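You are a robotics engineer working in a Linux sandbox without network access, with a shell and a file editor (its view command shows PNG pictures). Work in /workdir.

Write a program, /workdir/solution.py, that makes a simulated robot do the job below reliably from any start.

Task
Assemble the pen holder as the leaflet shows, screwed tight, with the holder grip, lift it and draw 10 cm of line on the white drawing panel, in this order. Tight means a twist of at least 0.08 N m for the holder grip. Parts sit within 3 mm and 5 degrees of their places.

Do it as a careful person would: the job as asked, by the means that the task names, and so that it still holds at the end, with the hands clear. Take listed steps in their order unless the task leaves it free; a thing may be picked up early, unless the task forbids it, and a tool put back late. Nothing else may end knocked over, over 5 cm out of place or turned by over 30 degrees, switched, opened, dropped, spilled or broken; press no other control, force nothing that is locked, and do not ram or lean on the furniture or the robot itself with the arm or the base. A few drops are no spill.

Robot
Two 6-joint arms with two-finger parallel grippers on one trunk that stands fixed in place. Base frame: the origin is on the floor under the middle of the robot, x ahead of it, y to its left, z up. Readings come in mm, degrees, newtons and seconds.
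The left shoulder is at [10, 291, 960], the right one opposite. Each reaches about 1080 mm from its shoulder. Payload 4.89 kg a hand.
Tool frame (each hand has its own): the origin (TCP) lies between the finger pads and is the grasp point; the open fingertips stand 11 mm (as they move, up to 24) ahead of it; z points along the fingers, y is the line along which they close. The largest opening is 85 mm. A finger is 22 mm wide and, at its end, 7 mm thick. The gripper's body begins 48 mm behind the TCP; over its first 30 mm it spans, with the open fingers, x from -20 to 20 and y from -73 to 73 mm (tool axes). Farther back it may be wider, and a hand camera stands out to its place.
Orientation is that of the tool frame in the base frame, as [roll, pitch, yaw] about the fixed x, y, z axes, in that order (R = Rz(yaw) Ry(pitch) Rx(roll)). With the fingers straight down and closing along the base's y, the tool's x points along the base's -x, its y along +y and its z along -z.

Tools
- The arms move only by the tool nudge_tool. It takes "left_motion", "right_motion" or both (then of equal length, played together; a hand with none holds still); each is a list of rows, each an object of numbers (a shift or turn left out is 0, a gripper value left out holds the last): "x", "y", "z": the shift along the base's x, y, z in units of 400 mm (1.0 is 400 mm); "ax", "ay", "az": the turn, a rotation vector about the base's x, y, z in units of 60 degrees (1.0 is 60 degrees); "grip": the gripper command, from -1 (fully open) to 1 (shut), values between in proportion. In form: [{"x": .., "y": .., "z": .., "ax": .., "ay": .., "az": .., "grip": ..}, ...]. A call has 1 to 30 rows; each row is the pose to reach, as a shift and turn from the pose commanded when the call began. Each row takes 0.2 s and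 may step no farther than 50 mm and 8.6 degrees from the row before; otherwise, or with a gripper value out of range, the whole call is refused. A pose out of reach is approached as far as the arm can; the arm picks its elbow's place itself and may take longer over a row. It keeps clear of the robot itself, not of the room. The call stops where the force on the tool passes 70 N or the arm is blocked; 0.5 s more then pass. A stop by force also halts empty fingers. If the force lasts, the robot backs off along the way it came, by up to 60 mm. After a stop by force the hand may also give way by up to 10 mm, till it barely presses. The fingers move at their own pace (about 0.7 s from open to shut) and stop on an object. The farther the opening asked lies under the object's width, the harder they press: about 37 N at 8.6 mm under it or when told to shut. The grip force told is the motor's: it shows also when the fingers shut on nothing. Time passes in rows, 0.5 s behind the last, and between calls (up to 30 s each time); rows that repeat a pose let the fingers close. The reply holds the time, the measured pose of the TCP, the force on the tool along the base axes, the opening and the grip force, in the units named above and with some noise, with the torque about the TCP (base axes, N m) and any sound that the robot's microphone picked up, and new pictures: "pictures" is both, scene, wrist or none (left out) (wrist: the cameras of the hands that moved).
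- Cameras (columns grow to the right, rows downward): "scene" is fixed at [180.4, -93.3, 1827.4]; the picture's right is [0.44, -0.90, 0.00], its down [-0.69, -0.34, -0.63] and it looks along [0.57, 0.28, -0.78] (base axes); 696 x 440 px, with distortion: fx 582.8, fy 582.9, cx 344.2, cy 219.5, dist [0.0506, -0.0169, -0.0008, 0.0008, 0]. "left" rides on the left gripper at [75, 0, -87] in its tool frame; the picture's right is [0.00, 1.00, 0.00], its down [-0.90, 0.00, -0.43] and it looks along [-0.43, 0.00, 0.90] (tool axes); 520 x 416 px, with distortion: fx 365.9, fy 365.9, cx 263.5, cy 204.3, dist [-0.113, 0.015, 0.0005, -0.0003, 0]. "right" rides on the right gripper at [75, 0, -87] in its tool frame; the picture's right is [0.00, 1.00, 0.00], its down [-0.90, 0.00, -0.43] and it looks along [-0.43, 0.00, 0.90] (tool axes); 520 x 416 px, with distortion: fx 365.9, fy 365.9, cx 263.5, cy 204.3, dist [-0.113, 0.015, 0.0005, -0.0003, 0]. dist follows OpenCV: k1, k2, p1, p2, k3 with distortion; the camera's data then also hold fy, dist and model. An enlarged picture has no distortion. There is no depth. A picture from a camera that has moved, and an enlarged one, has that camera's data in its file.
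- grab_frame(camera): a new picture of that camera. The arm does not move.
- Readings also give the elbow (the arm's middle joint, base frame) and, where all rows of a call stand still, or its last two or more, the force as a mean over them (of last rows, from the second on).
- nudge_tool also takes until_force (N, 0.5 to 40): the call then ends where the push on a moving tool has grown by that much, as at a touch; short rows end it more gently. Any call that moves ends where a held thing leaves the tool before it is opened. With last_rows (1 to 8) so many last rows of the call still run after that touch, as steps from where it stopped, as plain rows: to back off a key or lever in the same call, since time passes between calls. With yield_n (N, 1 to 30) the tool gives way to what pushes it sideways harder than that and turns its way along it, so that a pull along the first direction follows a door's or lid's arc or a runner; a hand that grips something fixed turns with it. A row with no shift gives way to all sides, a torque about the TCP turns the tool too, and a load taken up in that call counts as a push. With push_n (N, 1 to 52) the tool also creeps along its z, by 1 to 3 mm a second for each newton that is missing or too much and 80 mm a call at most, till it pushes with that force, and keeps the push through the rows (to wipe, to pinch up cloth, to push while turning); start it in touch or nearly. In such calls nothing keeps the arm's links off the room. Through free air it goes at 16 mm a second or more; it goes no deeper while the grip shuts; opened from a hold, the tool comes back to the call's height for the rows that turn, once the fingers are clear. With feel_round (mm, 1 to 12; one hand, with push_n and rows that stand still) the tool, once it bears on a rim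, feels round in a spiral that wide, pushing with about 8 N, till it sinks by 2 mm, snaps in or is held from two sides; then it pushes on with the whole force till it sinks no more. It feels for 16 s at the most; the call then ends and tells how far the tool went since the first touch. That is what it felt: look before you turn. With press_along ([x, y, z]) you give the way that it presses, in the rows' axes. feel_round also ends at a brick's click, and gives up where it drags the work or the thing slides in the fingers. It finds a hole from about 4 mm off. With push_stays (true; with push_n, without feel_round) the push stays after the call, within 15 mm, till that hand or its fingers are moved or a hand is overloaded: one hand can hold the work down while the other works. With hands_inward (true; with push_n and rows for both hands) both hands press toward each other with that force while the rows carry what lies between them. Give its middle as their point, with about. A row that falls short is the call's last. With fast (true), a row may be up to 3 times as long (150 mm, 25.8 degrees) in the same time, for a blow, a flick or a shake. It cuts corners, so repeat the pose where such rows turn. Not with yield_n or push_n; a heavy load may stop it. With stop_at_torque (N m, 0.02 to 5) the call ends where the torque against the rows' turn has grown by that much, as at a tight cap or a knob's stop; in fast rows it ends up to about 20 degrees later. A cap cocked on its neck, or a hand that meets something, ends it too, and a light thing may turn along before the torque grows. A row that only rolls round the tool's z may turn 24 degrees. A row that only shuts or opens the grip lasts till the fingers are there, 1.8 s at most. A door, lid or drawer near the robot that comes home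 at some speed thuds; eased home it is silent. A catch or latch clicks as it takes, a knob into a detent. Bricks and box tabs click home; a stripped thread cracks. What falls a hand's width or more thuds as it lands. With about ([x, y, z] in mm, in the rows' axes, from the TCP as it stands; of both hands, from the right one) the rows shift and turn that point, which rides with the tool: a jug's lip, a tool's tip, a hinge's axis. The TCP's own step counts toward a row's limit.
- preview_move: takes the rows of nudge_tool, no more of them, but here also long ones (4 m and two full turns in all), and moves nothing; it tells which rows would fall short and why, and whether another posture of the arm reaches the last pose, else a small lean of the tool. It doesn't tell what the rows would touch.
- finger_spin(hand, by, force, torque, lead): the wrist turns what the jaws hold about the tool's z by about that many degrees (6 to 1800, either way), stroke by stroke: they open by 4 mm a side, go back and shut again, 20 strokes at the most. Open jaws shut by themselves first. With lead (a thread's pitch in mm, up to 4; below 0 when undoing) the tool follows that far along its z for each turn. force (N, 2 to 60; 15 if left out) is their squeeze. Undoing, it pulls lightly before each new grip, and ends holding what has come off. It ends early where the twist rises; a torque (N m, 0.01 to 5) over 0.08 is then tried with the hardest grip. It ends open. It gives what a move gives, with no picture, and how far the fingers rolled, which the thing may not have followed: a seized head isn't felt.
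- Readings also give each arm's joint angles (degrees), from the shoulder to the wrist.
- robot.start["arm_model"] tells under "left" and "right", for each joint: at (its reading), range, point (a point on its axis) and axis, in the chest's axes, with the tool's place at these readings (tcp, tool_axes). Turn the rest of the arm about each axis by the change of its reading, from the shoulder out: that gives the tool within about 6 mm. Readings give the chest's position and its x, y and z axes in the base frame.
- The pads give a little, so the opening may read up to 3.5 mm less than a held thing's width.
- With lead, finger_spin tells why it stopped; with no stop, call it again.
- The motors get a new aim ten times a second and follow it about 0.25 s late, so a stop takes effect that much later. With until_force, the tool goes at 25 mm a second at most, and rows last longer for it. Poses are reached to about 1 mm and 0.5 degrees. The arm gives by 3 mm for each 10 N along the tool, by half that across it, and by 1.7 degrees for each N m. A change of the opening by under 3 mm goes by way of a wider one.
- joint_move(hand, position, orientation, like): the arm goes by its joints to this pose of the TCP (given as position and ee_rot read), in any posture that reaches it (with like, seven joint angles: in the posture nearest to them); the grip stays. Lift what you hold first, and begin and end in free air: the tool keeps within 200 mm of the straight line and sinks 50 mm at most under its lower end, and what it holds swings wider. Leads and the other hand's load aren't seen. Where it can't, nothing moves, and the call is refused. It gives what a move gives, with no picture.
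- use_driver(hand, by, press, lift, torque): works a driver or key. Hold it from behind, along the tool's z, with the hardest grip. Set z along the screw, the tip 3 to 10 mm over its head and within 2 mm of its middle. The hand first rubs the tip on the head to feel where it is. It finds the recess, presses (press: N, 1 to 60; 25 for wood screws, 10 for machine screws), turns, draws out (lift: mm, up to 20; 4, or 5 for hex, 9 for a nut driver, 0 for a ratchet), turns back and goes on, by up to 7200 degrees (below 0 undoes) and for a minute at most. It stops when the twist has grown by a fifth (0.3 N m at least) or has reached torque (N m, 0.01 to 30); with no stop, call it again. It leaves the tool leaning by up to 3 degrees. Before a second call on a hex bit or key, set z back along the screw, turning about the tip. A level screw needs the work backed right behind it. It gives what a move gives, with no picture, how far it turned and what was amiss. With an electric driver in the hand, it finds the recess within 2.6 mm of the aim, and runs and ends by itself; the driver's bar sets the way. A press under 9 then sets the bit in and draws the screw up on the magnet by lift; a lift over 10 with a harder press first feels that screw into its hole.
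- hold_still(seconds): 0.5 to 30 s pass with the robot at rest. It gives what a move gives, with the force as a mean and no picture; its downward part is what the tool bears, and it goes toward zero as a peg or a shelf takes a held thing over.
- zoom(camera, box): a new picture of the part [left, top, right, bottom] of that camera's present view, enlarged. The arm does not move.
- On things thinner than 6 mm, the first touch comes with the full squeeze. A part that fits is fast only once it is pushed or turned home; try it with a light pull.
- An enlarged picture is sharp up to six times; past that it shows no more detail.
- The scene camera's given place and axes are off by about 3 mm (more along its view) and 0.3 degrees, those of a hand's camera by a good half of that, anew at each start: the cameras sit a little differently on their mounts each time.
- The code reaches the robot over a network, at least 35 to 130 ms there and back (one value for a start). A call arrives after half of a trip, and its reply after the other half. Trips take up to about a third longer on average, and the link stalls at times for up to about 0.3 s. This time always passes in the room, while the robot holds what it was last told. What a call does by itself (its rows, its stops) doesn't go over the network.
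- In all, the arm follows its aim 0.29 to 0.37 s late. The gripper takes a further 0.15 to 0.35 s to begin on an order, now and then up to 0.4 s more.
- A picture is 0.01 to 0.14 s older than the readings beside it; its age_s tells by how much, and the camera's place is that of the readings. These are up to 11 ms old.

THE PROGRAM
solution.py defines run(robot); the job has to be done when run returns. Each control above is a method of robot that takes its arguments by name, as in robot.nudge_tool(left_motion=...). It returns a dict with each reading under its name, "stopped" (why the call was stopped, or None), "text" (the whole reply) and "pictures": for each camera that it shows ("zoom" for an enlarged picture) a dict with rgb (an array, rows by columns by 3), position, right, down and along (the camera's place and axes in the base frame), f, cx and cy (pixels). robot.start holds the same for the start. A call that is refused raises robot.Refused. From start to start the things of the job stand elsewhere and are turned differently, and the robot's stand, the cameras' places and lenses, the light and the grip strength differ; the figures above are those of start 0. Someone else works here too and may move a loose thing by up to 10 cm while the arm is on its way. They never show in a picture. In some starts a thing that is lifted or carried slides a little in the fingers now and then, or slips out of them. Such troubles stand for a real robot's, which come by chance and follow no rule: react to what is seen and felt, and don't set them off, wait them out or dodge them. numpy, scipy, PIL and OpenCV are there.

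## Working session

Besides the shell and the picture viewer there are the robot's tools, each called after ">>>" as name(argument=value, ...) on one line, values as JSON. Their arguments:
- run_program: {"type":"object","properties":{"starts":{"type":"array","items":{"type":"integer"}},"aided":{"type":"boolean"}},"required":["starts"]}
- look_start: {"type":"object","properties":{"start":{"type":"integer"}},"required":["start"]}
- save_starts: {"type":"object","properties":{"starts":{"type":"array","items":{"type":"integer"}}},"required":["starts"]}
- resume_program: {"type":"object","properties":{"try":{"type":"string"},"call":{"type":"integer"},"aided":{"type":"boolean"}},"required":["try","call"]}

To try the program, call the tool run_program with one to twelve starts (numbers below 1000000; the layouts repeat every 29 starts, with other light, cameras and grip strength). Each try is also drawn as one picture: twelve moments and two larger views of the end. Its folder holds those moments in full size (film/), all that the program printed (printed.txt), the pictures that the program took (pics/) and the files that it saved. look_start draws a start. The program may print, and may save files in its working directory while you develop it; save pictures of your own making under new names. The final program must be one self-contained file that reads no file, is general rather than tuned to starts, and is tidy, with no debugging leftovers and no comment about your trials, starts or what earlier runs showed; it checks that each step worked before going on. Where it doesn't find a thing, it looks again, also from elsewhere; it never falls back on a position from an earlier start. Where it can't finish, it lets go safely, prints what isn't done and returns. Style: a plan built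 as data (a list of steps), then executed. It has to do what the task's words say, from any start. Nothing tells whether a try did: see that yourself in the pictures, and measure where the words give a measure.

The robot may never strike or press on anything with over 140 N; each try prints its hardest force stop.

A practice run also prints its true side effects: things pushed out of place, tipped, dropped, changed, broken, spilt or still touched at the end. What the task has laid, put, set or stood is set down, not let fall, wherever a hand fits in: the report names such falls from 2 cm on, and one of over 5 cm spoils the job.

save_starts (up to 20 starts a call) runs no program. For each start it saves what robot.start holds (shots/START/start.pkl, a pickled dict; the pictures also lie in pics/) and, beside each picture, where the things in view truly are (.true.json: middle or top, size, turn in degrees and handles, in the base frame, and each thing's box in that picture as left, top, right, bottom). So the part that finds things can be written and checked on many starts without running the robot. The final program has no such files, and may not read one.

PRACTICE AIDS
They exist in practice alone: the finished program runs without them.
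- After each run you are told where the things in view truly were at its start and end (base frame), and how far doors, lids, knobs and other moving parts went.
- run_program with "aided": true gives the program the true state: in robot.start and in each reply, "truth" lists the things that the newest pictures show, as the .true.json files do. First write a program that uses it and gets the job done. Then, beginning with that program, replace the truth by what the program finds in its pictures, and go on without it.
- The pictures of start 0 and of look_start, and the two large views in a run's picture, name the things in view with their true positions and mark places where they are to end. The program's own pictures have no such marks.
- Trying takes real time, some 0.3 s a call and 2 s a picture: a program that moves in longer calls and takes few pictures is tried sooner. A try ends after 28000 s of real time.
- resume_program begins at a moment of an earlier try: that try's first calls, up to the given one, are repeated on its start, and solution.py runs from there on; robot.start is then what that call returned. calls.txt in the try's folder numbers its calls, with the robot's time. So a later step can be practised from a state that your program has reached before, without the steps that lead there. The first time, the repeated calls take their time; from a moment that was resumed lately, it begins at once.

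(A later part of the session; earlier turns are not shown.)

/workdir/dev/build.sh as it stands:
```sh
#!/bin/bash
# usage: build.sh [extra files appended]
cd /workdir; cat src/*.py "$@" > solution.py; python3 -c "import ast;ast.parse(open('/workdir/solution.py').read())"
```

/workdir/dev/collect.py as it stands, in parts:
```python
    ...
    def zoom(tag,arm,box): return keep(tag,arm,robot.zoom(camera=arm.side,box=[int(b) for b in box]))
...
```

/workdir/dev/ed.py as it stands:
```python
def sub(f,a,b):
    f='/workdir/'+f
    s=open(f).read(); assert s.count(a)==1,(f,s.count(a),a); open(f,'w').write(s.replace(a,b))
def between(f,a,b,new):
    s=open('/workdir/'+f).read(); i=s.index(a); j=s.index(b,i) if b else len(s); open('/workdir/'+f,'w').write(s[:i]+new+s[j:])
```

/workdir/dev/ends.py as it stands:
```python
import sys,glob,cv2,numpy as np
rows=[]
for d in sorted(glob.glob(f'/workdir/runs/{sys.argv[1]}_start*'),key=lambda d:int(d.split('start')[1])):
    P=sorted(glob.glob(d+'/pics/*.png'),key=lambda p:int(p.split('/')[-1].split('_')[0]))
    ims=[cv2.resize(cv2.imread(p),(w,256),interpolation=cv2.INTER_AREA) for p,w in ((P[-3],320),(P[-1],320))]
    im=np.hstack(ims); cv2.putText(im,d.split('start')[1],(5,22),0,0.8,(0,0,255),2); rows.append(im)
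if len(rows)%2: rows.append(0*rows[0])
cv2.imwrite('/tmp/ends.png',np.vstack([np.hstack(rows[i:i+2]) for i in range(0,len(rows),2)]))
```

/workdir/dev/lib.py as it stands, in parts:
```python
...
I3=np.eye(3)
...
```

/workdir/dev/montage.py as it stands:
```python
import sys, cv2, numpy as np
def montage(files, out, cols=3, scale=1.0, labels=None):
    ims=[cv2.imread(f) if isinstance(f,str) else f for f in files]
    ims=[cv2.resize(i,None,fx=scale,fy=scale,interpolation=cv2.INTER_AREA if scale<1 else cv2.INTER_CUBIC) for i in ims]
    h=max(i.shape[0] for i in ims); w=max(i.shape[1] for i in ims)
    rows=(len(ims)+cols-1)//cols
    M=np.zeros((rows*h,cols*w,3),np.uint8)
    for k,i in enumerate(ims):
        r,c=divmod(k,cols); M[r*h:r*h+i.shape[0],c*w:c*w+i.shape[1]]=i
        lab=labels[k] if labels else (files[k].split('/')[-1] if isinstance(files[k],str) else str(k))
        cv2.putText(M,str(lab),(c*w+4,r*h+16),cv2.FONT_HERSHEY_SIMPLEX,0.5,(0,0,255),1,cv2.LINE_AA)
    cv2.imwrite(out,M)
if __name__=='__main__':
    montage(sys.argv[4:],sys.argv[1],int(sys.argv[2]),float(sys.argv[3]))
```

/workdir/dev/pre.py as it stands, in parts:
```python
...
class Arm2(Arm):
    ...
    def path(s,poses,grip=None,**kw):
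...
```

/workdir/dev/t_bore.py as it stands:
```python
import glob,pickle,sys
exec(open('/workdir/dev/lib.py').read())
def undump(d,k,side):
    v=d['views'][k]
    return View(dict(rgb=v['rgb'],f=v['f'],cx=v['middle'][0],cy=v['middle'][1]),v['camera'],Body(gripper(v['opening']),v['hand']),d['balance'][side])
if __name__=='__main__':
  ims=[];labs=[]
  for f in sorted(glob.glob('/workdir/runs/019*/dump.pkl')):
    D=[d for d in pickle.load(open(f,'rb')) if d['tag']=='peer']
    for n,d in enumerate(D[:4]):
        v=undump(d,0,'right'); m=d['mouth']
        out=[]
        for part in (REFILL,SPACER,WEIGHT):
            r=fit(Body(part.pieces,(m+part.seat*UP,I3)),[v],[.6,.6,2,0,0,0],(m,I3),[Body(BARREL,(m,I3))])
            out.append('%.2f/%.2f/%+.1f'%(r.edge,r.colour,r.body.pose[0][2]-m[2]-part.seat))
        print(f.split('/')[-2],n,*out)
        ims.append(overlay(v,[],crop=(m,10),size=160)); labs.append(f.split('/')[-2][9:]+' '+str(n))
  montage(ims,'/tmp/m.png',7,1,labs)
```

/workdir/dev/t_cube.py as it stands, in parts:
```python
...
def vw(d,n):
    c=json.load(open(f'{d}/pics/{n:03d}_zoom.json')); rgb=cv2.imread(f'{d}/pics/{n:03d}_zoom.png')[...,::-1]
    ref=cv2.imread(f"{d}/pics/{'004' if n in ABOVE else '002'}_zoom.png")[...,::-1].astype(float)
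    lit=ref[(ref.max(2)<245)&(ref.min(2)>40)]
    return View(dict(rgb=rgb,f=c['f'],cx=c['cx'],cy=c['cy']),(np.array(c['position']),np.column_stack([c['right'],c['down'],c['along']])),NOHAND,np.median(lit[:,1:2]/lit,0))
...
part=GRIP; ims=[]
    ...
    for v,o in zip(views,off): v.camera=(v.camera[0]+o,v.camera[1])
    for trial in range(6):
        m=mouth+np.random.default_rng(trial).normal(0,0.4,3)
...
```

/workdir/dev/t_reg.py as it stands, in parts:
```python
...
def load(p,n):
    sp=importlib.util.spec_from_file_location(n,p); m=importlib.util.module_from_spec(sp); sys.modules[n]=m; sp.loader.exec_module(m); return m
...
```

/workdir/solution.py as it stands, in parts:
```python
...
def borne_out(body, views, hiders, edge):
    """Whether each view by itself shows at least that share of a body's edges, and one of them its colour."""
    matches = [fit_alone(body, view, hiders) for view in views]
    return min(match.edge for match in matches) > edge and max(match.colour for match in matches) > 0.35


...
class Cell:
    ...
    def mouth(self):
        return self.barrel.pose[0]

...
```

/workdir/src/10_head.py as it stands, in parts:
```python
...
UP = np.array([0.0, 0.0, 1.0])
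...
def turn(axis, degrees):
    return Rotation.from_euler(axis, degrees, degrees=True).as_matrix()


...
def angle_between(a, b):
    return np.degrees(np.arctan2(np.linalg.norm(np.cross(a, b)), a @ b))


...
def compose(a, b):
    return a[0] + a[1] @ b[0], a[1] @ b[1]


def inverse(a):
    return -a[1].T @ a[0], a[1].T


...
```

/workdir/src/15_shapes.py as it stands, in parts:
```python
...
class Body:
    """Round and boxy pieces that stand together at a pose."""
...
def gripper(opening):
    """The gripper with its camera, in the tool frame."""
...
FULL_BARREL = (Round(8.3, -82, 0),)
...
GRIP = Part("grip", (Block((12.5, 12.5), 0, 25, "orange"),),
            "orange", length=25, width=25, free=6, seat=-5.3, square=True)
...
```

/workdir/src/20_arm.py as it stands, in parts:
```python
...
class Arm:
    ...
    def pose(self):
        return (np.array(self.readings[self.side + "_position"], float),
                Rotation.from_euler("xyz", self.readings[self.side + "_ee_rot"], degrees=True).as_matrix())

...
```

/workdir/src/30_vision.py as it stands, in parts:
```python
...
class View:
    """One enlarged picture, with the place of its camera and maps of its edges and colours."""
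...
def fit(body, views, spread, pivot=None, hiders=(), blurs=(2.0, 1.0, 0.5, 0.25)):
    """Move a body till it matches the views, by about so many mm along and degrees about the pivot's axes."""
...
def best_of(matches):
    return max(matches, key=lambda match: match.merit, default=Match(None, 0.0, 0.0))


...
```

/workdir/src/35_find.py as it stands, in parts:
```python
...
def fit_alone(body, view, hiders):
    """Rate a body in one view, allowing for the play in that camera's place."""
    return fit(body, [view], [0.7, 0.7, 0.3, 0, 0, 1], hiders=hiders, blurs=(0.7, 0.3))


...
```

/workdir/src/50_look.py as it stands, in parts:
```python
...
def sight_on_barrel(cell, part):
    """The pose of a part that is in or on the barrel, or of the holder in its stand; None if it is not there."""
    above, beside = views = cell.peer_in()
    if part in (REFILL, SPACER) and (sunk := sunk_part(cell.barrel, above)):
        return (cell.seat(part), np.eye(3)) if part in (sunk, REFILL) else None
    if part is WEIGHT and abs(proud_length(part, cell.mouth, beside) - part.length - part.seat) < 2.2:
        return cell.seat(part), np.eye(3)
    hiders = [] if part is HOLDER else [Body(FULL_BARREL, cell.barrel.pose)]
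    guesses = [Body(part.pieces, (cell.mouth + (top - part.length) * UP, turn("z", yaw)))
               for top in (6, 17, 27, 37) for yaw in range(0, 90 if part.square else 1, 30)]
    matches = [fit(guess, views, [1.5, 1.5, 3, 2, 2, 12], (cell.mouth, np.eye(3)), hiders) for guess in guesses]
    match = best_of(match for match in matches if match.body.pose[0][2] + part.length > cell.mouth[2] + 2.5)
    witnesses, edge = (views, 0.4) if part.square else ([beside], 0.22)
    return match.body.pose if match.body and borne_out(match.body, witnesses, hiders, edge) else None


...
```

```bash
cd /workdir && for n in 124 125 161 162 168 169; do cat runs/040_start232/pics/${n}_zoom.json; echo; done; awk '$2>195 && $2<250' runs/040_start232/calls.txt | tr '\n' ';'; cat >> dev/t_cube.py <<'EOF'
print('perturbed')
a=161
for trial in range(14):
    rng=np.random.default_rng(trial)
    views=[vw(d,a),vw(d,a+1)]
    e=[rng.normal(0,0.9,3) for v in views]
    for v,o,k in zip(views,off,e): v.camera=(v.camera[0]+o+k,v.camera[1])
    m=mouth
    hiders=[Body(FULL_BARREL,(m,I3))]
    guesses=[Body(part.pieces,(m+(top-part.length)*UP,turn('z',yaw))) for top in (6,17,27,37) for yaw in range(0,90,30)]
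    ms=[fit(g,views,[1.5,1.5,3,2,2,12],(m,I3),hiders) for g in guesses]
    b=best_of(ms)
    print((e[0]-e[1]).round(1),[(round(x.merit,2),round(x.body.pose[0][2]-1030.7,1),round(angle_between(x.body.pose[1][:,2],UP),1)) for x in sorted(ms,key=lambda x:-x.merit)[:1]],[(round(k.edge,2),round(k.colour,2)) for k in (fit_alone(b.body,v,hiders) for v in views)])
EOF
sed -i 's/for trial in range(6):/for trial in range(0):/' dev/t_cube.py; python3 dev/t_cube.py | sed 's/np.float64//g'
```

```text
{"position": [788.8, 179.9, 1231.7], "right": [0.7592, -0.6508, 0.0007], "down": [-0.6416, -0.7485, -0.1678], "along": [0.1097, 0.1269, -0.9859], "f": 1518.8, "cx": 268.2, "cy": -57.1, "age_s": 0.018}
{"position": [594.1, 348.5, 1077.0], "right": [0.6526, 0.7577, 0.0025], "down": [0.105, -0.0938, 0.9901], "along": [0.7503, -0.6459, -0.1407], "f": 1603.7, "cx": 262.1, "cy": 196.7, "age_s": 0.037}
{"position": [789.4, 181.6, 1231.7], "right": [0.7603, -0.6496, 0.0047], "down": [-0.6405, -0.7508, -0.1611], "along": [0.1082, 0.1194, -0.9869], "f": 1518.8, "cx": 264.1, "cy": -57.1, "age_s": 0.029}
{"position": [594.2, 348.5, 1077.0], "right": [0.6526, 0.7577, 0.0026], "down": [0.105, -0.0938, 0.9901], "along": [0.7504, -0.6459, -0.1407], "f": 1603.7, "cx": 262.1, "cy": 196.7, "age_s": 0.047}
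{"position": [788.5, 182.1, 1232.1], "right": [0.7601, -0.6498, 0.0032], "down": [-0.6408, -0.7503, -0.1629], "along": [0.1083, 0.1218, -0.9866], "f": 1513.9, "cx": 257.7, "cy": -56.2, "age_s": 0.043}
{"position": [594.3, 347.8, 1075.2], "right": [0.6535, 0.757, 0.0015], "down": [0.1034, -0.0911, 0.9905], "along": [0.7499, -0.6471, -0.1378], "f": 1598.8, "cx": 257.7, "cy": 194.6, "age_s": 0.028}
101 196.3 s nudge_tool;102 197.9 s nudge_tool;103 197.9 s zoom;104 198.1 s zoom;105 200.7 s nudge_tool;106 200.8 s zoom;107 202.8 s nudge_tool;108 202.9 s zoom;109 204.4 s zoom;110 207.1 s nudge_tool;111 207.2 s zoom;112 214.1 s nudge_tool;113 214.2 s zoom;114 215.8 s nudge_tool;115 217.0 s nudge_tool;116 218.1 s nudge_tool;117 220.3 s nudge_tool;118 221.6 s nudge_tool;119 223.2 s nudge_tool;120 226.4 s nudge_tool;121 226.5 s zoom;122 226.6 s zoom;123 228.6 s nudge_tool;124 230.2 s nudge_tool;125 231.9 s nudge_tool;126 232.9 s nudge_tool;127 234.0 s nudge_tool;128 235.2 s nudge_tool;129 236.3 s nudge_tool;130 237.5 s nudge_tool;131 239.2 s nudge_tool;132 240.6 s nudge_tool;133 241.9 s nudge_tool;134 243.5 s nudge_tool;135 249.5 s nudge_tool;136 249.6 s zoom;137 249.7 s zoom;[ 2.27361583 -0.48592062  0.19049703] 0.8988519505182307
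[-0.26079943  0.04710647 -1.60640565] 0.6664237620299102
perturbed
[0.  0.4 0.3] [((1.34), (-0.1), (0.3))] [((0.81), (0.94)), ((0.84), (0.95))]
[ 1.5 -0.1 -0.1] [((1.32), (-0.2), (0.6))] [((0.81), (0.94)), ((0.85), (0.95))]
[ 2.4 -2.1 -1.4] [((1.35), (0.2), (0.2))] [((0.81), (0.95)), ((0.86), (0.95))]
[ 2.3 -1.9  0.6] [((1.35), (-0.9), (0.3))] [((0.8), (0.94)), ((0.86), (0.95))]
[-1.2  1.3  1.5] [((1.3), (-0.3), (0.4))] [((0.8), (0.94)), ((0.82), (0.95))]
[-1.1 -2.2 -0.3] [((1.14), (-0.6), (3.4))] [((0.83), (0.94)), ((0.65), (0.96))]
[ 1.1  0.7 -3.5] [((1.27), (-0.3), (4.3))] [((0.82), (0.95)), ((0.75), (0.97))]
[0.8 0.7 0.6] [((1.3), (-1.3), (0.8))] [((0.8), (0.94)), ((0.83), (0.95))]
[-1.2  0.9 -1.1] [((1.29), (-0.5), (1.2))] [((0.8), (0.95)), ((0.79), (0.95))]
[-1.3 -0.8 -1.1] [((1.15), (-1.0), (1.2))] [((0.8), (0.95)), ((0.8), (0.95))]
[-1.2 -0.4 -0.8] [((1.17), (-0.4), (1.3))] [((0.8), (0.95)), ((0.8), (0.95))]
[0.5 1.5 1.6] [((1.24), (-0.8), (1.6))] [((0.8), (0.94)), ((0.77), (0.95))]
[-0.7 -0.5  1.8] [((1.19), (-1.6), (0.9))] [((0.79), (0.94)), ((0.81), (0.95))]
[ 1.6 -4.   0.5] [((1.16), (-1.4), (4.6))] [((0.81), (0.93)), ((0.85), (0.97))]
```

```bash
cd /workdir && cat > dev/t_cube2.py <<'EOF'
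exec(open('/workdir/dev/t_bore.py').read().split("if __name__")[0])
import json
D=[d for d in pickle.load(open('/workdir/runs/041_start232/dump.pkl','rb')) if d['tag']=='peer']
J={}
for j in sorted(glob.glob('/workdir/runs/041_start232/pics/*zoom.json')):
    J[j]=(json.load(open(j)),cv2.imread(j[:-4]+'png')[...,::-1])
def cam(c): 
    R=np.column_stack([c['right'],c['down'],c['along']]); u,s,vt=np.linalg.svd(R); return np.array(c['position']),u@vt
d=D[4]; T=[]
for k,side in enumerate(('right','left')):
    v=d['views'][k]
    j=min(J,key=lambda j:np.abs(J[j][1].astype(float)-v['rgb']).mean())
    T.append((compose(inverse(cam(J[j][0])),v['camera']),compose(inverse(cam(J[j][0])),v['hand']),v['opening'])); print(j,T[-1][0][0].round(2),Rotation.from_matrix(T[-1][0][1]).as_rotvec(degrees=True).round(2))
part=GRIP
for a in (161,168):
    views=[]
    for k,side in enumerate(('right','left')):
        c=json.load(open(f'/workdir/runs/040_start232/pics/{a+k}_zoom.json')); rgb=cv2.imread(f'/workdir/runs/040_start232/pics/{a+k}_zoom.png')[...,::-1]
        views.append(View(dict(rgb=rgb,f=c['f'],cx=c['cx'],cy=c['cy']),compose(cam(c),T[k][0]),Body(gripper(T[k][2]),compose(cam(c),T[k][1])),d['balance'][side]))
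    for trial in range(8):
        m=d['mouth']+np.random.default_rng(trial).normal(0,0.4,3)
        hiders=[Body(FULL_BARREL,(m,I3))]
        guesses=[Body(part.pieces,(m+(top-part.length)*UP,turn('z',yaw))) for top in (6,17,27,37) for yaw in range(0,90,30)]
        ms=[fit(g,views,[1.5,1.5,3,2,2,12],(m,I3),hiders) for g in guesses]
        b=best_of(ms)
        print(a,[(round(x.merit,2),round(x.body.pose[0][2]-1030.7,1),round(angle_between(x.body.pose[1][:,2],UP),1)) for x in sorted(ms,key=lambda x:-x.merit)[:4]],[(round(k.edge,2),round(k.colour,2)) for k in (fit_alone(b.body,v,hiders) for v in views)])
EOF
python3 dev/t_cube2.py | sed 's/np.float64//g'
```

```text
/workdir/runs/041_start232/pics/142_zoom.json [ 1.84 -0.73  1.42] [-0.03 -0.06 -0.1 ]
/workdir/runs/041_start232/pics/143_zoom.json [-0.43 -0.67 -3.4 ] [ 0.04  0.06 -0.01]
161 [((1.32), (0.4), (0.2)), ((1.32), (0.4), (0.2)), ((1.32), (0.4), (0.2)), ((1.32), (0.4), (0.1))] [((0.8), (0.95)), ((0.86), (0.95))]
161 [((1.32), (0.5), (0.3)), ((1.32), (0.4), (0.2)), ((1.32), (0.4), (0.2)), ((1.32), (0.4), (0.2))] [((0.79), (0.95)), ((0.85), (0.95))]
161 [((1.33), (-0.5), (4.5)), ((1.32), (0.4), (0.2)), ((1.32), (0.4), (0.1)), ((1.32), (0.4), (0.2))] [((0.83), (0.94)), ((0.82), (0.97))]
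161 [((1.32), (0.4), (0.2)), ((1.32), (0.4), (0.1)), ((1.32), (0.4), (0.2)), ((1.32), (0.5), (0.2))] [((0.79), (0.95)), ((0.86), (0.95))]
161 [((1.32), (0.5), (0.4)), ((1.32), (0.4), (0.2)), ((1.32), (0.4), (0.2)), ((1.32), (0.4), (0.1))] [((0.79), (0.95)), ((0.85), (0.95))]
161 [((1.32), (0.4), (0.2)), ((1.32), (0.4), (0.2)), ((1.32), (0.4), (0.2)), ((1.32), (0.5), (0.2))] [((0.79), (0.95)), ((0.85), (0.95))]
161 [((1.32), (0.5), (0.2)), ((1.32), (0.5), (0.2)), ((1.32), (0.4), (0.2)), ((1.32), (0.4), (0.1))] [((0.79), (0.95)), ((0.85), (0.95))]
161 [((1.32), (0.4), (0.2)), ((1.32), (0.4), (0.2)), ((1.32), (0.4), (0.2)), ((1.32), (0.4), (0.1))] [((0.79), (0.95)), ((0.85), (0.95))]
168 [((1.33), (0.2), (0.3)), ((1.33), (0.2), (0.3)), ((1.33), (0.2), (0.3)), ((1.33), (0.2), (0.3))] [((0.8), (0.95)), ((0.86), (0.95))]
168 [((1.34), (-0.7), (4.1)), ((1.33), (0.2), (0.3)), ((1.33), (0.2), (0.3)), ((1.33), (0.2), (0.3))] [((0.83), (0.94)), ((0.84), (0.97))]
168 [((1.34), (-0.7), (4.1)), ((1.33), (0.2), (0.3)), ((1.33), (0.2), (0.3)), ((1.33), (0.2), (0.3))] [((0.83), (0.94)), ((0.84), (0.97))]
168 [((1.33), (0.2), (0.3)), ((1.33), (0.2), (0.3)), ((1.33), (0.2), (0.3)), ((1.33), (0.2), (0.3))] [((0.8), (0.95)), ((0.86), (0.95))]
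168 [((1.34), (-0.7), (4.1)), ((1.33), (0.2), (0.3)), ((1.33), (0.2), (0.3)), ((1.33), (0.2), (0.3))] [((0.83), (0.94)), ((0.84), (0.97))]
168 [((1.33), (0.2), (0.3)), ((1.33), (0.2), (0.3)), ((1.33), (0.2), (0.3)), ((1.33), (0.2), (0.3))] [((0.8), (0.95)), ((0.86), (0.95))]
168 [((1.33), (0.2), (0.3)), ((1.33), (0.2), (0.3)), ((1.33), (0.2), (0.3)), ((1.33), (0.2), (0.3))] [((0.8), (0.95)), ((0.86), (0.95))]
168 [((1.33), (0.1), (0.5)), ((1.33), (0.2), (0.3)), ((1.33), (0.2), (0.3)), ((1.33), (0.2), (0.3))] [((0.8), (0.95)), ((0.86), (0.95))]
```

```bash
cd /workdir && python3 - <<'EOF'
import sys; sys.path.insert(0,'dev')
from ed import sub
sub('src/50_look.py','''    match = best_of(match for match in matches if match.body.pose[0][2] + part.length > cell.mouth[2] + 2.5)
    witnesses, edge = (views, 0.4) if part.square else ([beside], 0.22)
    return match.body.pose if match.body and borne_out(match.body, witnesses, hiders, edge) else None
''','''    proud = [match for match in matches if match.body.pose[0][2] + part.length > cell.mouth[2] + 2.5]
    # A cube seen face on fits almost as well with a slight lean, so a lean has to match clearly better.
    match = max(proud, key=lambda match: match.merit - angle_between(match.body.pose[1][:, 2], UP) / 100, default=None)
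    witnesses, edge = (views, 0.4) if part.square else ([beside], 0.22)
    return match.body.pose if match and borne_out(match.body, witnesses, hiders, edge) else None
''')
EOF
dev/build.sh && awk 'length>120' solution.py; diff solution.py dev/final_v3.py; cp solution.py dev/final_v4.py; (cd /tmp; python3 -c "import sys; sys.path.insert(0,'/workdir'); import solution")
```

```text
1155,1157c1155
<     proud = [match for match in matches if match.body.pose[0][2] + part.length > cell.mouth[2] + 2.5]
<     # A cube seen face on fits almost as well with a slight lean, so a lean has to match clearly better.
<     match = max(proud, key=lambda match: match.merit - angle_between(match.body.pose[1][:, 2], UP) / 100, default=None)
---
>     match = best_of(match for match in matches if match.body.pose[0][2] + part.length > cell.mouth[2] + 2.5)
1159c1157
<     return match.body.pose if match and borne_out(match.body, witnesses, hiders, edge) else None
---
>     return match.body.pose if match.body and borne_out(match.body, witnesses, hiders, edge) else None
```

>>> run_program(starts=[236,237,238,239,240,241,242,243,244,245,246,247], aided=false)

```text
start 236: the program ran to its end; ended at 483 s after 256 calls; force stops 0; side effects: none; picture: runs/042_start236/film.png
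truly, at the start (base frame, mm): felt refill middle [807.0, -165.0, 955.0], turned -113.0 degrees; spacer middle [782.0, -224.0, 910.0], turned -113.0 degrees; brass weight middle [751.0, -170.0, 914.0], turned 169.0 degrees; holder grip middle [723.0, -200.0, 914.0], turned -113.0 degrees; white drawing panel middle [798.0, 218.0, 884.0], turned -90.0 degrees; ruler middle [672.0, -428.0, 882.0], turned -88.0 degrees; pen cap middle [730.0, -323.0, 893.0], turned -70.0 degrees; pen holder parts board middle [765.0, -182.0, 912.0], turned -113.0 degrees
truly, at the end (base frame, mm): felt refill middle [740.0, -20.0, 951.0], turned 146.0 degrees; holder grip middle [740.0, -20.0, 1039.0], turned -140.0 degrees; white drawing panel middle [798.0, 218.0, 884.0], turned -90.0 degrees
truly, parts that move: wavy front clamp lever turns from 0 (shut) to 90 (open) degrees: -0 at the start, -0 to -0 on the way, -0 at the end; wavy rear clamp lever turns from 0 (shut) to 90 (open) degrees: -0 at the start, -0 to -0 on the way, -0 at the end; spiral front clamp lever turns from 0 (shut) to 90 (open) degrees: -0 at the start, -0 to -0 on the way, -0 at the end; wand switch slides from 0 (shut) to 8 (open) mm: 0 at the start, 0 to 0 on the way, 0 at the end; light knob turns from 0 (shut) to 90 (open) degrees: 90 at the start, 90 to 90 on the way, 90 at the end; main switch turns from 0 (shut) to 90 (open) degrees: 90 at the start, 90 to 90 on the way, 90 at the end; spiral rear clamp lever turns from 0 (shut) to 90 (open) degrees: -0 at the start, -0 to -0 on the way, -0 at the end
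The grip holds a twist of 0.21 N m.
The line measures 123 mm.
All done.

start 237: the program ran to its end; ended at 539 s after 271 calls; force stops 0; side effects: none; picture: runs/042_start237/film.png
truly, at the start (base frame, mm): felt refill middle [893.0, -133.0, 955.0], turned -97.0 degrees; spacer middle [885.0, -197.0, 910.0], turned -97.0 degrees; brass weight middle [895.0, -160.0, 914.0], turned -95.0 degrees; holder grip middle [822.0, -189.0, 914.0], turned -97.0 degrees; white drawing panel middle [848.0, 267.0, 884.0], turned -90.0 degrees; ruler middle [722.0, -378.0, 882.0], turned -88.0 degrees; pen cap middle [780.0, -273.0, 893.0], turned -70.0 degrees
truly, at the end (base frame, mm): felt refill middle [790.0, 30.0, 951.0], turned -124.0 degrees; spacer middle [790.0, 30.0, 1009.0], turned -64.0 degrees; brass weight middle [790.0, 30.0, 1029.0], turned -115.0 degrees; holder grip middle [790.0, 30.0, 1039.0], turned -49.0 degrees; white drawing panel middle [848.0, 267.0, 884.0], turned -90.0 degrees
truly, parts that move: wavy front clamp lever turns from 0 (shut) to 90 (open) degrees: -0 at the start, -0 to -0 on the way, -0 at the end; wavy rear clamp lever turns from 0 (shut) to 90 (open) degrees: -0 at the start, -0 to -0 on the way, -0 at the end; main switch turns from 0 (shut) to 90 (open) degrees: 90 at the start, 90 to 90 on the way, 90 at the end; wand switch slides from 0 (shut) to 8 (open) mm: 0 at the start, 0 to 0 on the way, 0 at the end; light knob turns from 0 (shut) to 90 (open) degrees: 90 at the start, 90 to 90 on the way, 90 at the end; spiral front clamp lever turns from 0 (shut) to 90 (open) degrees: -0 at the start, -0 to -0 on the way, -0 at the end
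The grip holds a twist of 0.23 N m.
The line measures 125 mm.
All done.

start 238: the program ran to its end; ended at 425 s after 226 calls; force stops 0; side effects: none; picture: runs/042_start238/film.png
truly, at the start (base frame, mm): felt refill middle [649.0, -83.0, 955.0], turned -87.0 degrees; spacer middle [652.0, -146.0, 910.0], turned -87.0 degrees; brass weight middle [646.0, -110.0, 914.0], turned -56.0 degrees; holder grip middle [588.0, -150.0, 914.0], turned -87.0 degrees; white drawing panel middle [748.0, 267.0, 884.0], turned -90.0 degrees; pen cap middle [680.0, -273.0, 893.0], turned -70.0 degrees; ruler middle [622.0, -378.0, 882.0], turned -88.0 degrees; pen holder parts board middle [618.0, -116.0, 912.0], turned -87.0 degrees; holder barrel middle [690.0, 30.0, 975.0], turned -90.0 degrees; circle stencil middle [692.0, -405.0, 881.0], turned -78.0 degrees
truly, at the end (base frame, mm): holder grip middle [690.0, 30.0, 1039.0], turned -134.0 degrees; white drawing panel middle [748.0, 267.0, 884.0], turned -90.0 degrees
truly, parts that move: wavy front clamp lever turns from 0 (shut) to 90 (open) degrees: -0 at the start, -0 to -0 on the way, -0 at the end; wavy rear clamp lever turns from 0 (shut) to 90 (open) degrees: -0 at the start, -0 to -0 on the way, -0 at the end; wand switch slides from 0 (shut) to 8 (open) mm: 0 at the start, 0 to 0 on the way, 0 at the end; emergency stop slides from 0 (shut) to 8 (open) mm: 0 at the start, 0 to 0 on the way, 0 at the end; spiral front clamp lever turns from 0 (shut) to 90 (open) degrees: -0 at the start, -0 to -0 on the way, -0 at the end
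The grip holds a twist of 0.27 N m.
The line measures 124 mm.
All done.

start 239: the program ran to its end; ended at 501 s after 240 calls; force stops 0; side effects: none; picture: runs/042_start239/film.png
truly, at the start (base frame, mm): felt refill middle [800.0, -59.0, 955.0], turned -103.0 degrees; spacer middle [786.0, -121.0, 910.0], turned -103.0 degrees; brass weight middle [738.0, -44.0, 914.0], turned -103.0 degrees; holder grip middle [724.0, -107.0, 914.0], turned -103.0 degrees; white drawing panel middle [748.0, 317.0, 884.0], turned -90.0 degrees; ruler middle [622.0, -328.0, 882.0], turned -88.0 degrees; holder barrel middle [690.0, 80.0, 975.0], turned -90.0 degrees; pen cap middle [680.0, -223.0, 893.0], turned -70.0 degrees; circle stencil middle [692.0, -355.0, 881.0], turned -78.0 degrees; assembly stand middle [690.0, 80.0, 917.0], turned -90.0 degrees
truly, at the end (base frame, mm): holder grip middle [690.0, 80.0, 1039.0], turned -37.0 degrees; white drawing panel middle [748.0, 317.0, 884.0], turned -90.0 degrees
truly, parts that move: wavy front clamp lever turns from 0 (shut) to 90 (open) degrees: -0 at the start, -0 to -0 on the way, -0 at the end; wand switch slides from 0 (shut) to 8 (open) mm: 0 at the start, 0 to 0 on the way, 0 at the end; spiral front clamp lever turns from 0 (shut) to 90 (open) degrees: -0 at the start, -0 to -0 on the way, -0 at the end; wavy rear clamp lever turns from 0 (shut) to 90 (open) degrees: -0 at the start, -0 to -0 on the way, -0 at the end
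The grip holds a twist of 0.21 N m.
The line measures 124 mm.
All done.

start 240: the program ran to its end; ended at 495 s after 255 calls; force stops 0; side effects: none; picture: runs/042_start240/film.png
truly, at the start (base frame, mm): felt refill middle [745.0, -79.0, 955.0], turned -103.0 degrees; spacer middle [730.0, -142.0, 910.0], turned -103.0 degrees; brass weight middle [720.0, -107.0, 914.0], turned -89.0 degrees; holder grip middle [668.0, -127.0, 914.0], turned -103.0 degrees; white drawing panel middle [848.0, 317.0, 884.0], turned -90.0 degrees; holder barrel middle [790.0, 80.0, 975.0], turned -90.0 degrees
truly, at the end (base frame, mm): holder grip middle [790.0, 80.0, 1039.0], turned -136.0 degrees; white drawing panel middle [848.0, 317.0, 884.0], turned -90.0 degrees
truly, parts that move: wavy front clamp lever turns from 0 (shut) to 90 (open) degrees: -0 at the start, -0 to -0 on the way, -0 at the end; wavy rear clamp lever turns from 0 (shut) to 90 (open) degrees: -0 at the start, -0 to -0 on the way, -0 at the end; main switch turns from 0 (shut) to 90 (open) degrees: 90 at the start, 90 to 90 on the way, 90 at the end; light knob turns from 0 (shut) to 90 (open) degrees: 90 at the start, 90 to 90 on the way, 90 at the end; wand switch slides from 0 (shut) to 8 (open) mm: 0 at the start, 0 to 0 on the way, 0 at the end; emergency stop slides from 0 (shut) to 8 (open) mm: 0 at the start, 0 to 0 on the way, 0 at the end; spiral front clamp lever turns from 0 (shut) to 90 (open) degrees: -0 at the start, -0 to -0 on the way, -0 at the end
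The grip holds a twist of 0.29 N m.
The line measures 125 mm.
All done.

start 241: the program ran to its end; ended at 445 s after 224 calls; force stops 0; side effects: none; picture: runs/042_start241/film.png
truly, at the start (base frame, mm): felt refill middle [707.0, -47.0, 955.0], turned -121.0 degrees; spacer middle [674.0, -102.0, 910.0], turned -121.0 degrees; brass weight middle [647.0, 9.0, 914.0], turned -167.0 degrees; holder grip middle [619.0, -69.0, 914.0], turned -121.0 degrees; white drawing panel middle [798.0, 368.0, 884.0], turned -90.0 degrees; holder barrel middle [740.0, 130.0, 975.0], turned -90.0 degrees
truly, at the end (base frame, mm): spacer middle [740.0, 130.0, 1009.0], turned -108.0 degrees; brass weight middle [740.0, 130.0, 1029.0], turned -169.0 degrees; holder grip middle [740.0, 130.0, 1039.0], turned -128.0 degrees; white drawing panel middle [798.0, 368.0, 884.0], turned -90.0 degrees
truly, parts that move: wavy front clamp lever turns from 0 (shut) to 90 (open) degrees: -0 at the start, -0 to -0 on the way, -0 at the end; main switch turns from 0 (shut) to 90 (open) degrees: 90 at the start, 90 to 90 on the way, 90 at the end; light knob turns from 0 (shut) to 90 (open) degrees: 90 at the start, 90 to 90 on the way, 90 at the end; wand switch slides from 0 (shut) to 8 (open) mm: 0 at the start, 0 to 0 on the way, 0 at the end; emergency stop slides from 0 (shut) to 8 (open) mm: 0 at the start, 0 to 0 on the way, 0 at the end; wavy rear clamp lever turns from 0 (shut) to 90 (open) degrees: -0 at the start, -0 to -0 on the way, -0 at the end; spiral front clamp lever turns from 0 (shut) to 90 (open) degrees: -0 at the start, -0 to -0 on the way, -0 at the end
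The grip holds a twist of 0.21 N m.
The line measures 124 mm.
All done.

start 242: the program ran to its end; ended at 466 s after 259 calls; force stops 0; side effects: none; picture: runs/042_start242/film.png
truly, at the start (base frame, mm): felt refill middle [790.0, -138.0, 955.0], turned -91.0 degrees; spacer middle [789.0, -202.0, 910.0], turned -91.0 degrees; brass weight middle [793.0, -169.0, 914.0], turned -122.0 degrees; holder grip middle [706.0, -212.0, 914.0], turned -64.0 degrees; white drawing panel middle [898.0, 217.0, 884.0], turned -90.0 degrees
truly, at the end (base frame, mm): felt refill middle [840.0, -20.0, 951.0], turned -56.0 degrees; holder grip middle [840.0, -20.0, 1039.0], turned -52.0 degrees; white drawing panel middle [898.0, 217.0, 884.0], turned -90.0 degrees
truly, parts that move: wavy front clamp lever turns from 0 (shut) to 90 (open) degrees: -0 at the start, -0 to -0 on the way, -0 at the end; wavy rear clamp lever turns from 0 (shut) to 90 (open) degrees: -0 at the start, -0 to -0 on the way, -0 at the end; spiral front clamp lever turns from 0 (shut) to 90 (open) degrees: -0 at the start, -0 to -0 on the way, -0 at the end; light knob turns from 0 (shut) to 90 (open) degrees: 90 at the start, 90 to 90 on the way, 90 at the end; main switch turns from 0 (shut) to 90 (open) degrees: 90 at the start, 90 to 90 on the way, 90 at the end; wand switch slides from 0 (shut) to 8 (open) mm: 0 at the start, 0 to 0 on the way, 0 at the end; reset button slides from 0 (shut) to 4 (open) mm: -0 at the start, -0 to -0 on the way, -0 at the end; emergency stop slides from 0 (shut) to 8 (open) mm: 0 at the start, 0 to 0 on the way, 0 at the end
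The grip holds a twist of 0.26 N m.
The line measures 124 mm.
All done.

start 243: the program ran to its end; ended at 536 s after 245 calls; force stops 0; side effects: none; picture: runs/042_start243/film.png
truly, at the start (base frame, mm): felt refill middle [654.0, -121.0, 955.0], turned -90.0 degrees; spacer middle [626.0, -107.0, 908.0], turned 142.0 degrees; brass weight middle [624.0, -195.0, 914.0], turned -103.0 degrees; holder grip middle [591.0, -185.0, 914.0], turned -90.0 degrees; white drawing panel middle [748.0, 268.0, 884.0], turned -90.0 degrees; holder barrel middle [690.0, 30.0, 975.0], turned -90.0 degrees; assembly stand middle [690.0, 30.0, 917.0], turned -90.0 degrees; pen holder parts board middle [623.0, -153.0, 912.0], turned -90.0 degrees
truly, at the end (base frame, mm): spacer middle [689.0, 30.0, 1009.0], turned 69.0 degrees; brass weight middle [689.0, 30.0, 1029.0], turned 123.0 degrees; holder grip middle [690.0, 30.0, 1039.0], turned 135.0 degrees; white drawing panel middle [748.0, 268.0, 884.0], turned -90.0 degrees
truly, parts that move: wavy front clamp lever turns from 0 (shut) to 90 (open) degrees: -0 at the start, -0 to -0 on the way, -0 at the end; wavy rear clamp lever turns from 0 (shut) to 90 (open) degrees: -0 at the start, -0 to -0 on the way, -0 at the end; wand switch slides from 0 (shut) to 8 (open) mm: 0 at the start, 0 to 0 on the way, 0 at the end; emergency stop slides from 0 (shut) to 8 (open) mm: 0 at the start, 0 to 0 on the way, 0 at the end; spiral front clamp lever turns from 0 (shut) to 90 (open) degrees: -0 at the start, -0 to -0 on the way, -0 at the end
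The grip holds a twist of 0.28 N m.
The line measures 126 mm.
All done.

start 244: the program ran to its end; ended at 581 s after 307 calls; force stops 0; side effects: none; picture: runs/042_start244/film.png
truly, at the start (base frame, mm): felt refill middle [831.0, -148.0, 955.0], turned -82.0 degrees; spacer middle [840.0, -211.0, 910.0], turned -82.0 degrees; brass weight middle [816.0, -123.0, 914.0], turned 165.0 degrees; holder grip middle [756.0, -185.0, 916.0], turned -47.0 degrees; white drawing panel middle [898.0, 218.0, 884.0], turned -90.0 degrees
truly, at the end (base frame, mm): felt refill middle [840.0, -20.0, 951.0], turned -56.0 degrees; brass weight middle [840.0, -20.0, 1029.0], turned -103.0 degrees; holder grip middle [840.0, -20.0, 1039.0], turned -52.0 degrees; white drawing panel middle [898.0, 218.0, 884.0], turned -90.0 degrees
truly, parts that move: wavy front clamp lever turns from 0 (shut) to 90 (open) degrees: -0 at the start, -0 to -0 on the way, -0 at the end; wavy rear clamp lever turns from 0 (shut) to 90 (open) degrees: -0 at the start, -0 to -0 on the way, -0 at the end; spiral front clamp lever turns from 0 (shut) to 90 (open) degrees: -0 at the start, -0 to -0 on the way, -0 at the end; wand switch slides from 0 (shut) to 8 (open) mm: 0 at the start, 0 to 0 on the way, 0 at the end; light knob turns from 0 (shut) to 90 (open) degrees: 90 at the start, 90 to 90 on the way, 90 at the end; main switch turns from 0 (shut) to 90 (open) degrees: 90 at the start, 90 to 90 on the way, 90 at the end; spiral rear clamp lever turns from 0 (shut) to 90 (open) degrees: -0 at the start, -0 to -0 on the way, -0 at the end
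Mishap: the fingers did not get hold of the grip.
The grip holds a twist of 0.36 N m.
The line measures 126 mm.
All done.

start 245: the program ran to its end; ended at 540 s after 248 calls; force stops 0; side effects: none; picture: runs/042_start245/film.png
truly, at the start (base frame, mm): felt refill middle [846.0, -19.0, 955.0], turned -114.0 degrees; spacer middle [820.0, -78.0, 910.0], turned -114.0 degrees; brass weight middle [796.0, 24.0, 914.0], turned -135.0 degrees; holder grip middle [761.0, -51.0, 914.0], turned -114.0 degrees; white drawing panel middle [798.0, 368.0, 884.0], turned -90.0 degrees; holder barrel middle [740.0, 130.0, 975.0], turned -90.0 degrees; ruler middle [672.0, -278.0, 882.0], turned -88.0 degrees; assembly stand middle [740.0, 130.0, 917.0], turned -90.0 degrees; pen cap middle [730.0, -173.0, 893.0], turned -70.0 degrees; main switch middle [356.0, 80.0, 785.0], turned to 90.0 degrees (shut 0.0, open 90.0)
truly, at the end (base frame, mm): felt refill middle [740.0, 130.0, 951.0], turned -124.0 degrees; brass weight middle [740.0, 130.0, 1029.0], turned -149.0 degrees; holder grip middle [740.0, 130.0, 1039.0], turned -39.0 degrees; white drawing panel middle [798.0, 368.0, 884.0], turned -90.0 degrees
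truly, parts that move: main switch turns from 0 (shut) to 90 (open) degrees: 90 at the start, 90 to 90 on the way, 90 at the end; wavy front clamp lever turns from 0 (shut) to 90 (open) degrees: -0 at the start, -0 to -0 on the way, -0 at the end; wand switch slides from 0 (shut) to 8 (open) mm: 0 at the start, 0 to 0 on the way, 0 at the end; light knob turns from 0 (shut) to 90 (open) degrees: 90 at the start, 90 to 90 on the way, 90 at the end; wavy rear clamp lever turns from 0 (shut) to 90 (open) degrees: -0 at the start, -0 to -0 on the way, -0 at the end; spiral front clamp lever turns from 0 (shut) to 90 (open) degrees: -0 at the start, -0 to -0 on the way, -0 at the end
The grip holds a twist of 0.22 N m.
Mishap: the holder has slipped out of the fingers.
The line measures 124 mm.
All done.

start 246: the program ran to its end; ended at 481 s after 255 calls; force stops 0; side effects: none; picture: runs/042_start246/film.png
truly, at the start (base frame, mm): felt refill middle [833.0, -125.0, 955.0], turned -118.0 degrees; spacer middle [804.0, -182.0, 910.0], turned -118.0 degrees; brass weight middle [807.0, -90.0, 914.0], turned -151.0 degrees; holder grip middle [747.0, -152.0, 914.0], turned -118.0 degrees; white drawing panel middle [848.0, 268.0, 884.0], turned -90.0 degrees
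truly, at the end (base frame, mm): felt refill middle [790.0, 30.0, 951.0], turned -102.0 degrees; brass weight middle [790.0, 30.0, 1029.0], turned -151.0 degrees; holder grip middle [790.0, 30.0, 1039.0], turned -139.0 degrees; white drawing panel middle [848.0, 268.0, 884.0], turned -90.0 degrees
truly, parts that move: wavy front clamp lever turns from 0 (shut) to 90 (open) degrees: -0 at the start, -0 to -0 on the way, -0 at the end; wavy rear clamp lever turns from 0 (shut) to 90 (open) degrees: -0 at the start, -0 to -0 on the way, -0 at the end; main switch turns from 0 (shut) to 90 (open) degrees: 90 at the start, 90 to 90 on the way, 90 at the end; wand switch slides from 0 (shut) to 8 (open) mm: 0 at the start, 0 to 0 on the way, 0 at the end; light knob turns from 0 (shut) to 90 (open) degrees: 90 at the start, 90 to 90 on the way, 90 at the end; spiral front clamp lever turns from 0 (shut) to 90 (open) degrees: -0 at the start, -0 to -0 on the way, -0 at the end
The grip holds a twist of 0.26 N m.
The line measures 124 mm.
All done.

start 247: the program ran to its end; ended at 465 s after 249 calls; force stops 0; side effects: none; picture: runs/042_start247/film.png
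truly, at the start (base frame, mm): felt refill middle [680.0, -162.0, 955.0], turned -85.0 degrees; spacer middle [686.0, -225.0, 910.0], turned -85.0 degrees; brass weight middle [590.0, -161.0, 914.0], turned -40.0 degrees; holder grip middle [622.0, -231.0, 914.0], turned -85.0 degrees; white drawing panel middle [748.0, 217.0, 884.0], turned -90.0 degrees; ruler middle [622.0, -428.0, 882.0], turned -88.0 degrees; pen cap middle [680.0, -323.0, 893.0], turned -70.0 degrees; circle stencil middle [692.0, -455.0, 881.0], turned -78.0 degrees; pen holder parts board middle [651.0, -196.0, 912.0], turned -85.0 degrees; holder barrel middle [690.0, -20.0, 975.0], turned -90.0 degrees
truly, at the end (base frame, mm): brass weight middle [690.0, -20.0, 1029.0], turned -44.0 degrees; holder grip middle [690.0, -20.0, 1039.0], turned 131.0 degrees; white drawing panel middle [748.0, 217.0, 884.0], turned -90.0 degrees; wavy contour stand middle [669.0, 446.0, 1019.0], turned -135.0 degrees; wavy front clamp lever middle [641.0, 415.0, 894.0], turned to -0.0 degrees (shut 0.0, open 90.0)
truly, parts that move: wavy front clamp lever turns from 0 (shut) to 90 (open) degrees: -0 at the start, -0 to -0 on the way, -0 at the end; wavy rear clamp lever turns from 0 (shut) to 90 (open) degrees: -0 at the start, -0 to -0 on the way, -0 at the end; main switch turns from 0 (shut) to 90 (open) degrees: 90 at the start, 90 to 90 on the way, 90 at the end; wand switch slides from 0 (shut) to 8 (open) mm: 0 at the start, 0 to 0 on the way, 0 at the end; emergency stop slides from 0 (shut) to 8 (open) mm: 0 at the start, 0 to 0 on the way, 0 at the end; spiral front clamp lever turns from 0 (shut) to 90 (open) degrees: -0 at the start, -0 to -0 on the way, -0 at the end
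The grip holds a twist of 0.34 N m.
The line measures 123 mm.
All done.
```

```bash
cd /workdir; python3 dev/ends.py 042; A=$(ls runs/042_start244/pics/*zoom.png | tail -n 27 | head -10); B=$(ls runs/042_start245/pics/*zoom.png | tail -n 15); python3 dev/montage.py /tmp/m2.png 5 0.5 $A $B; cmp solution.py dev/final_v4.py && echo same
```

```text
same
```

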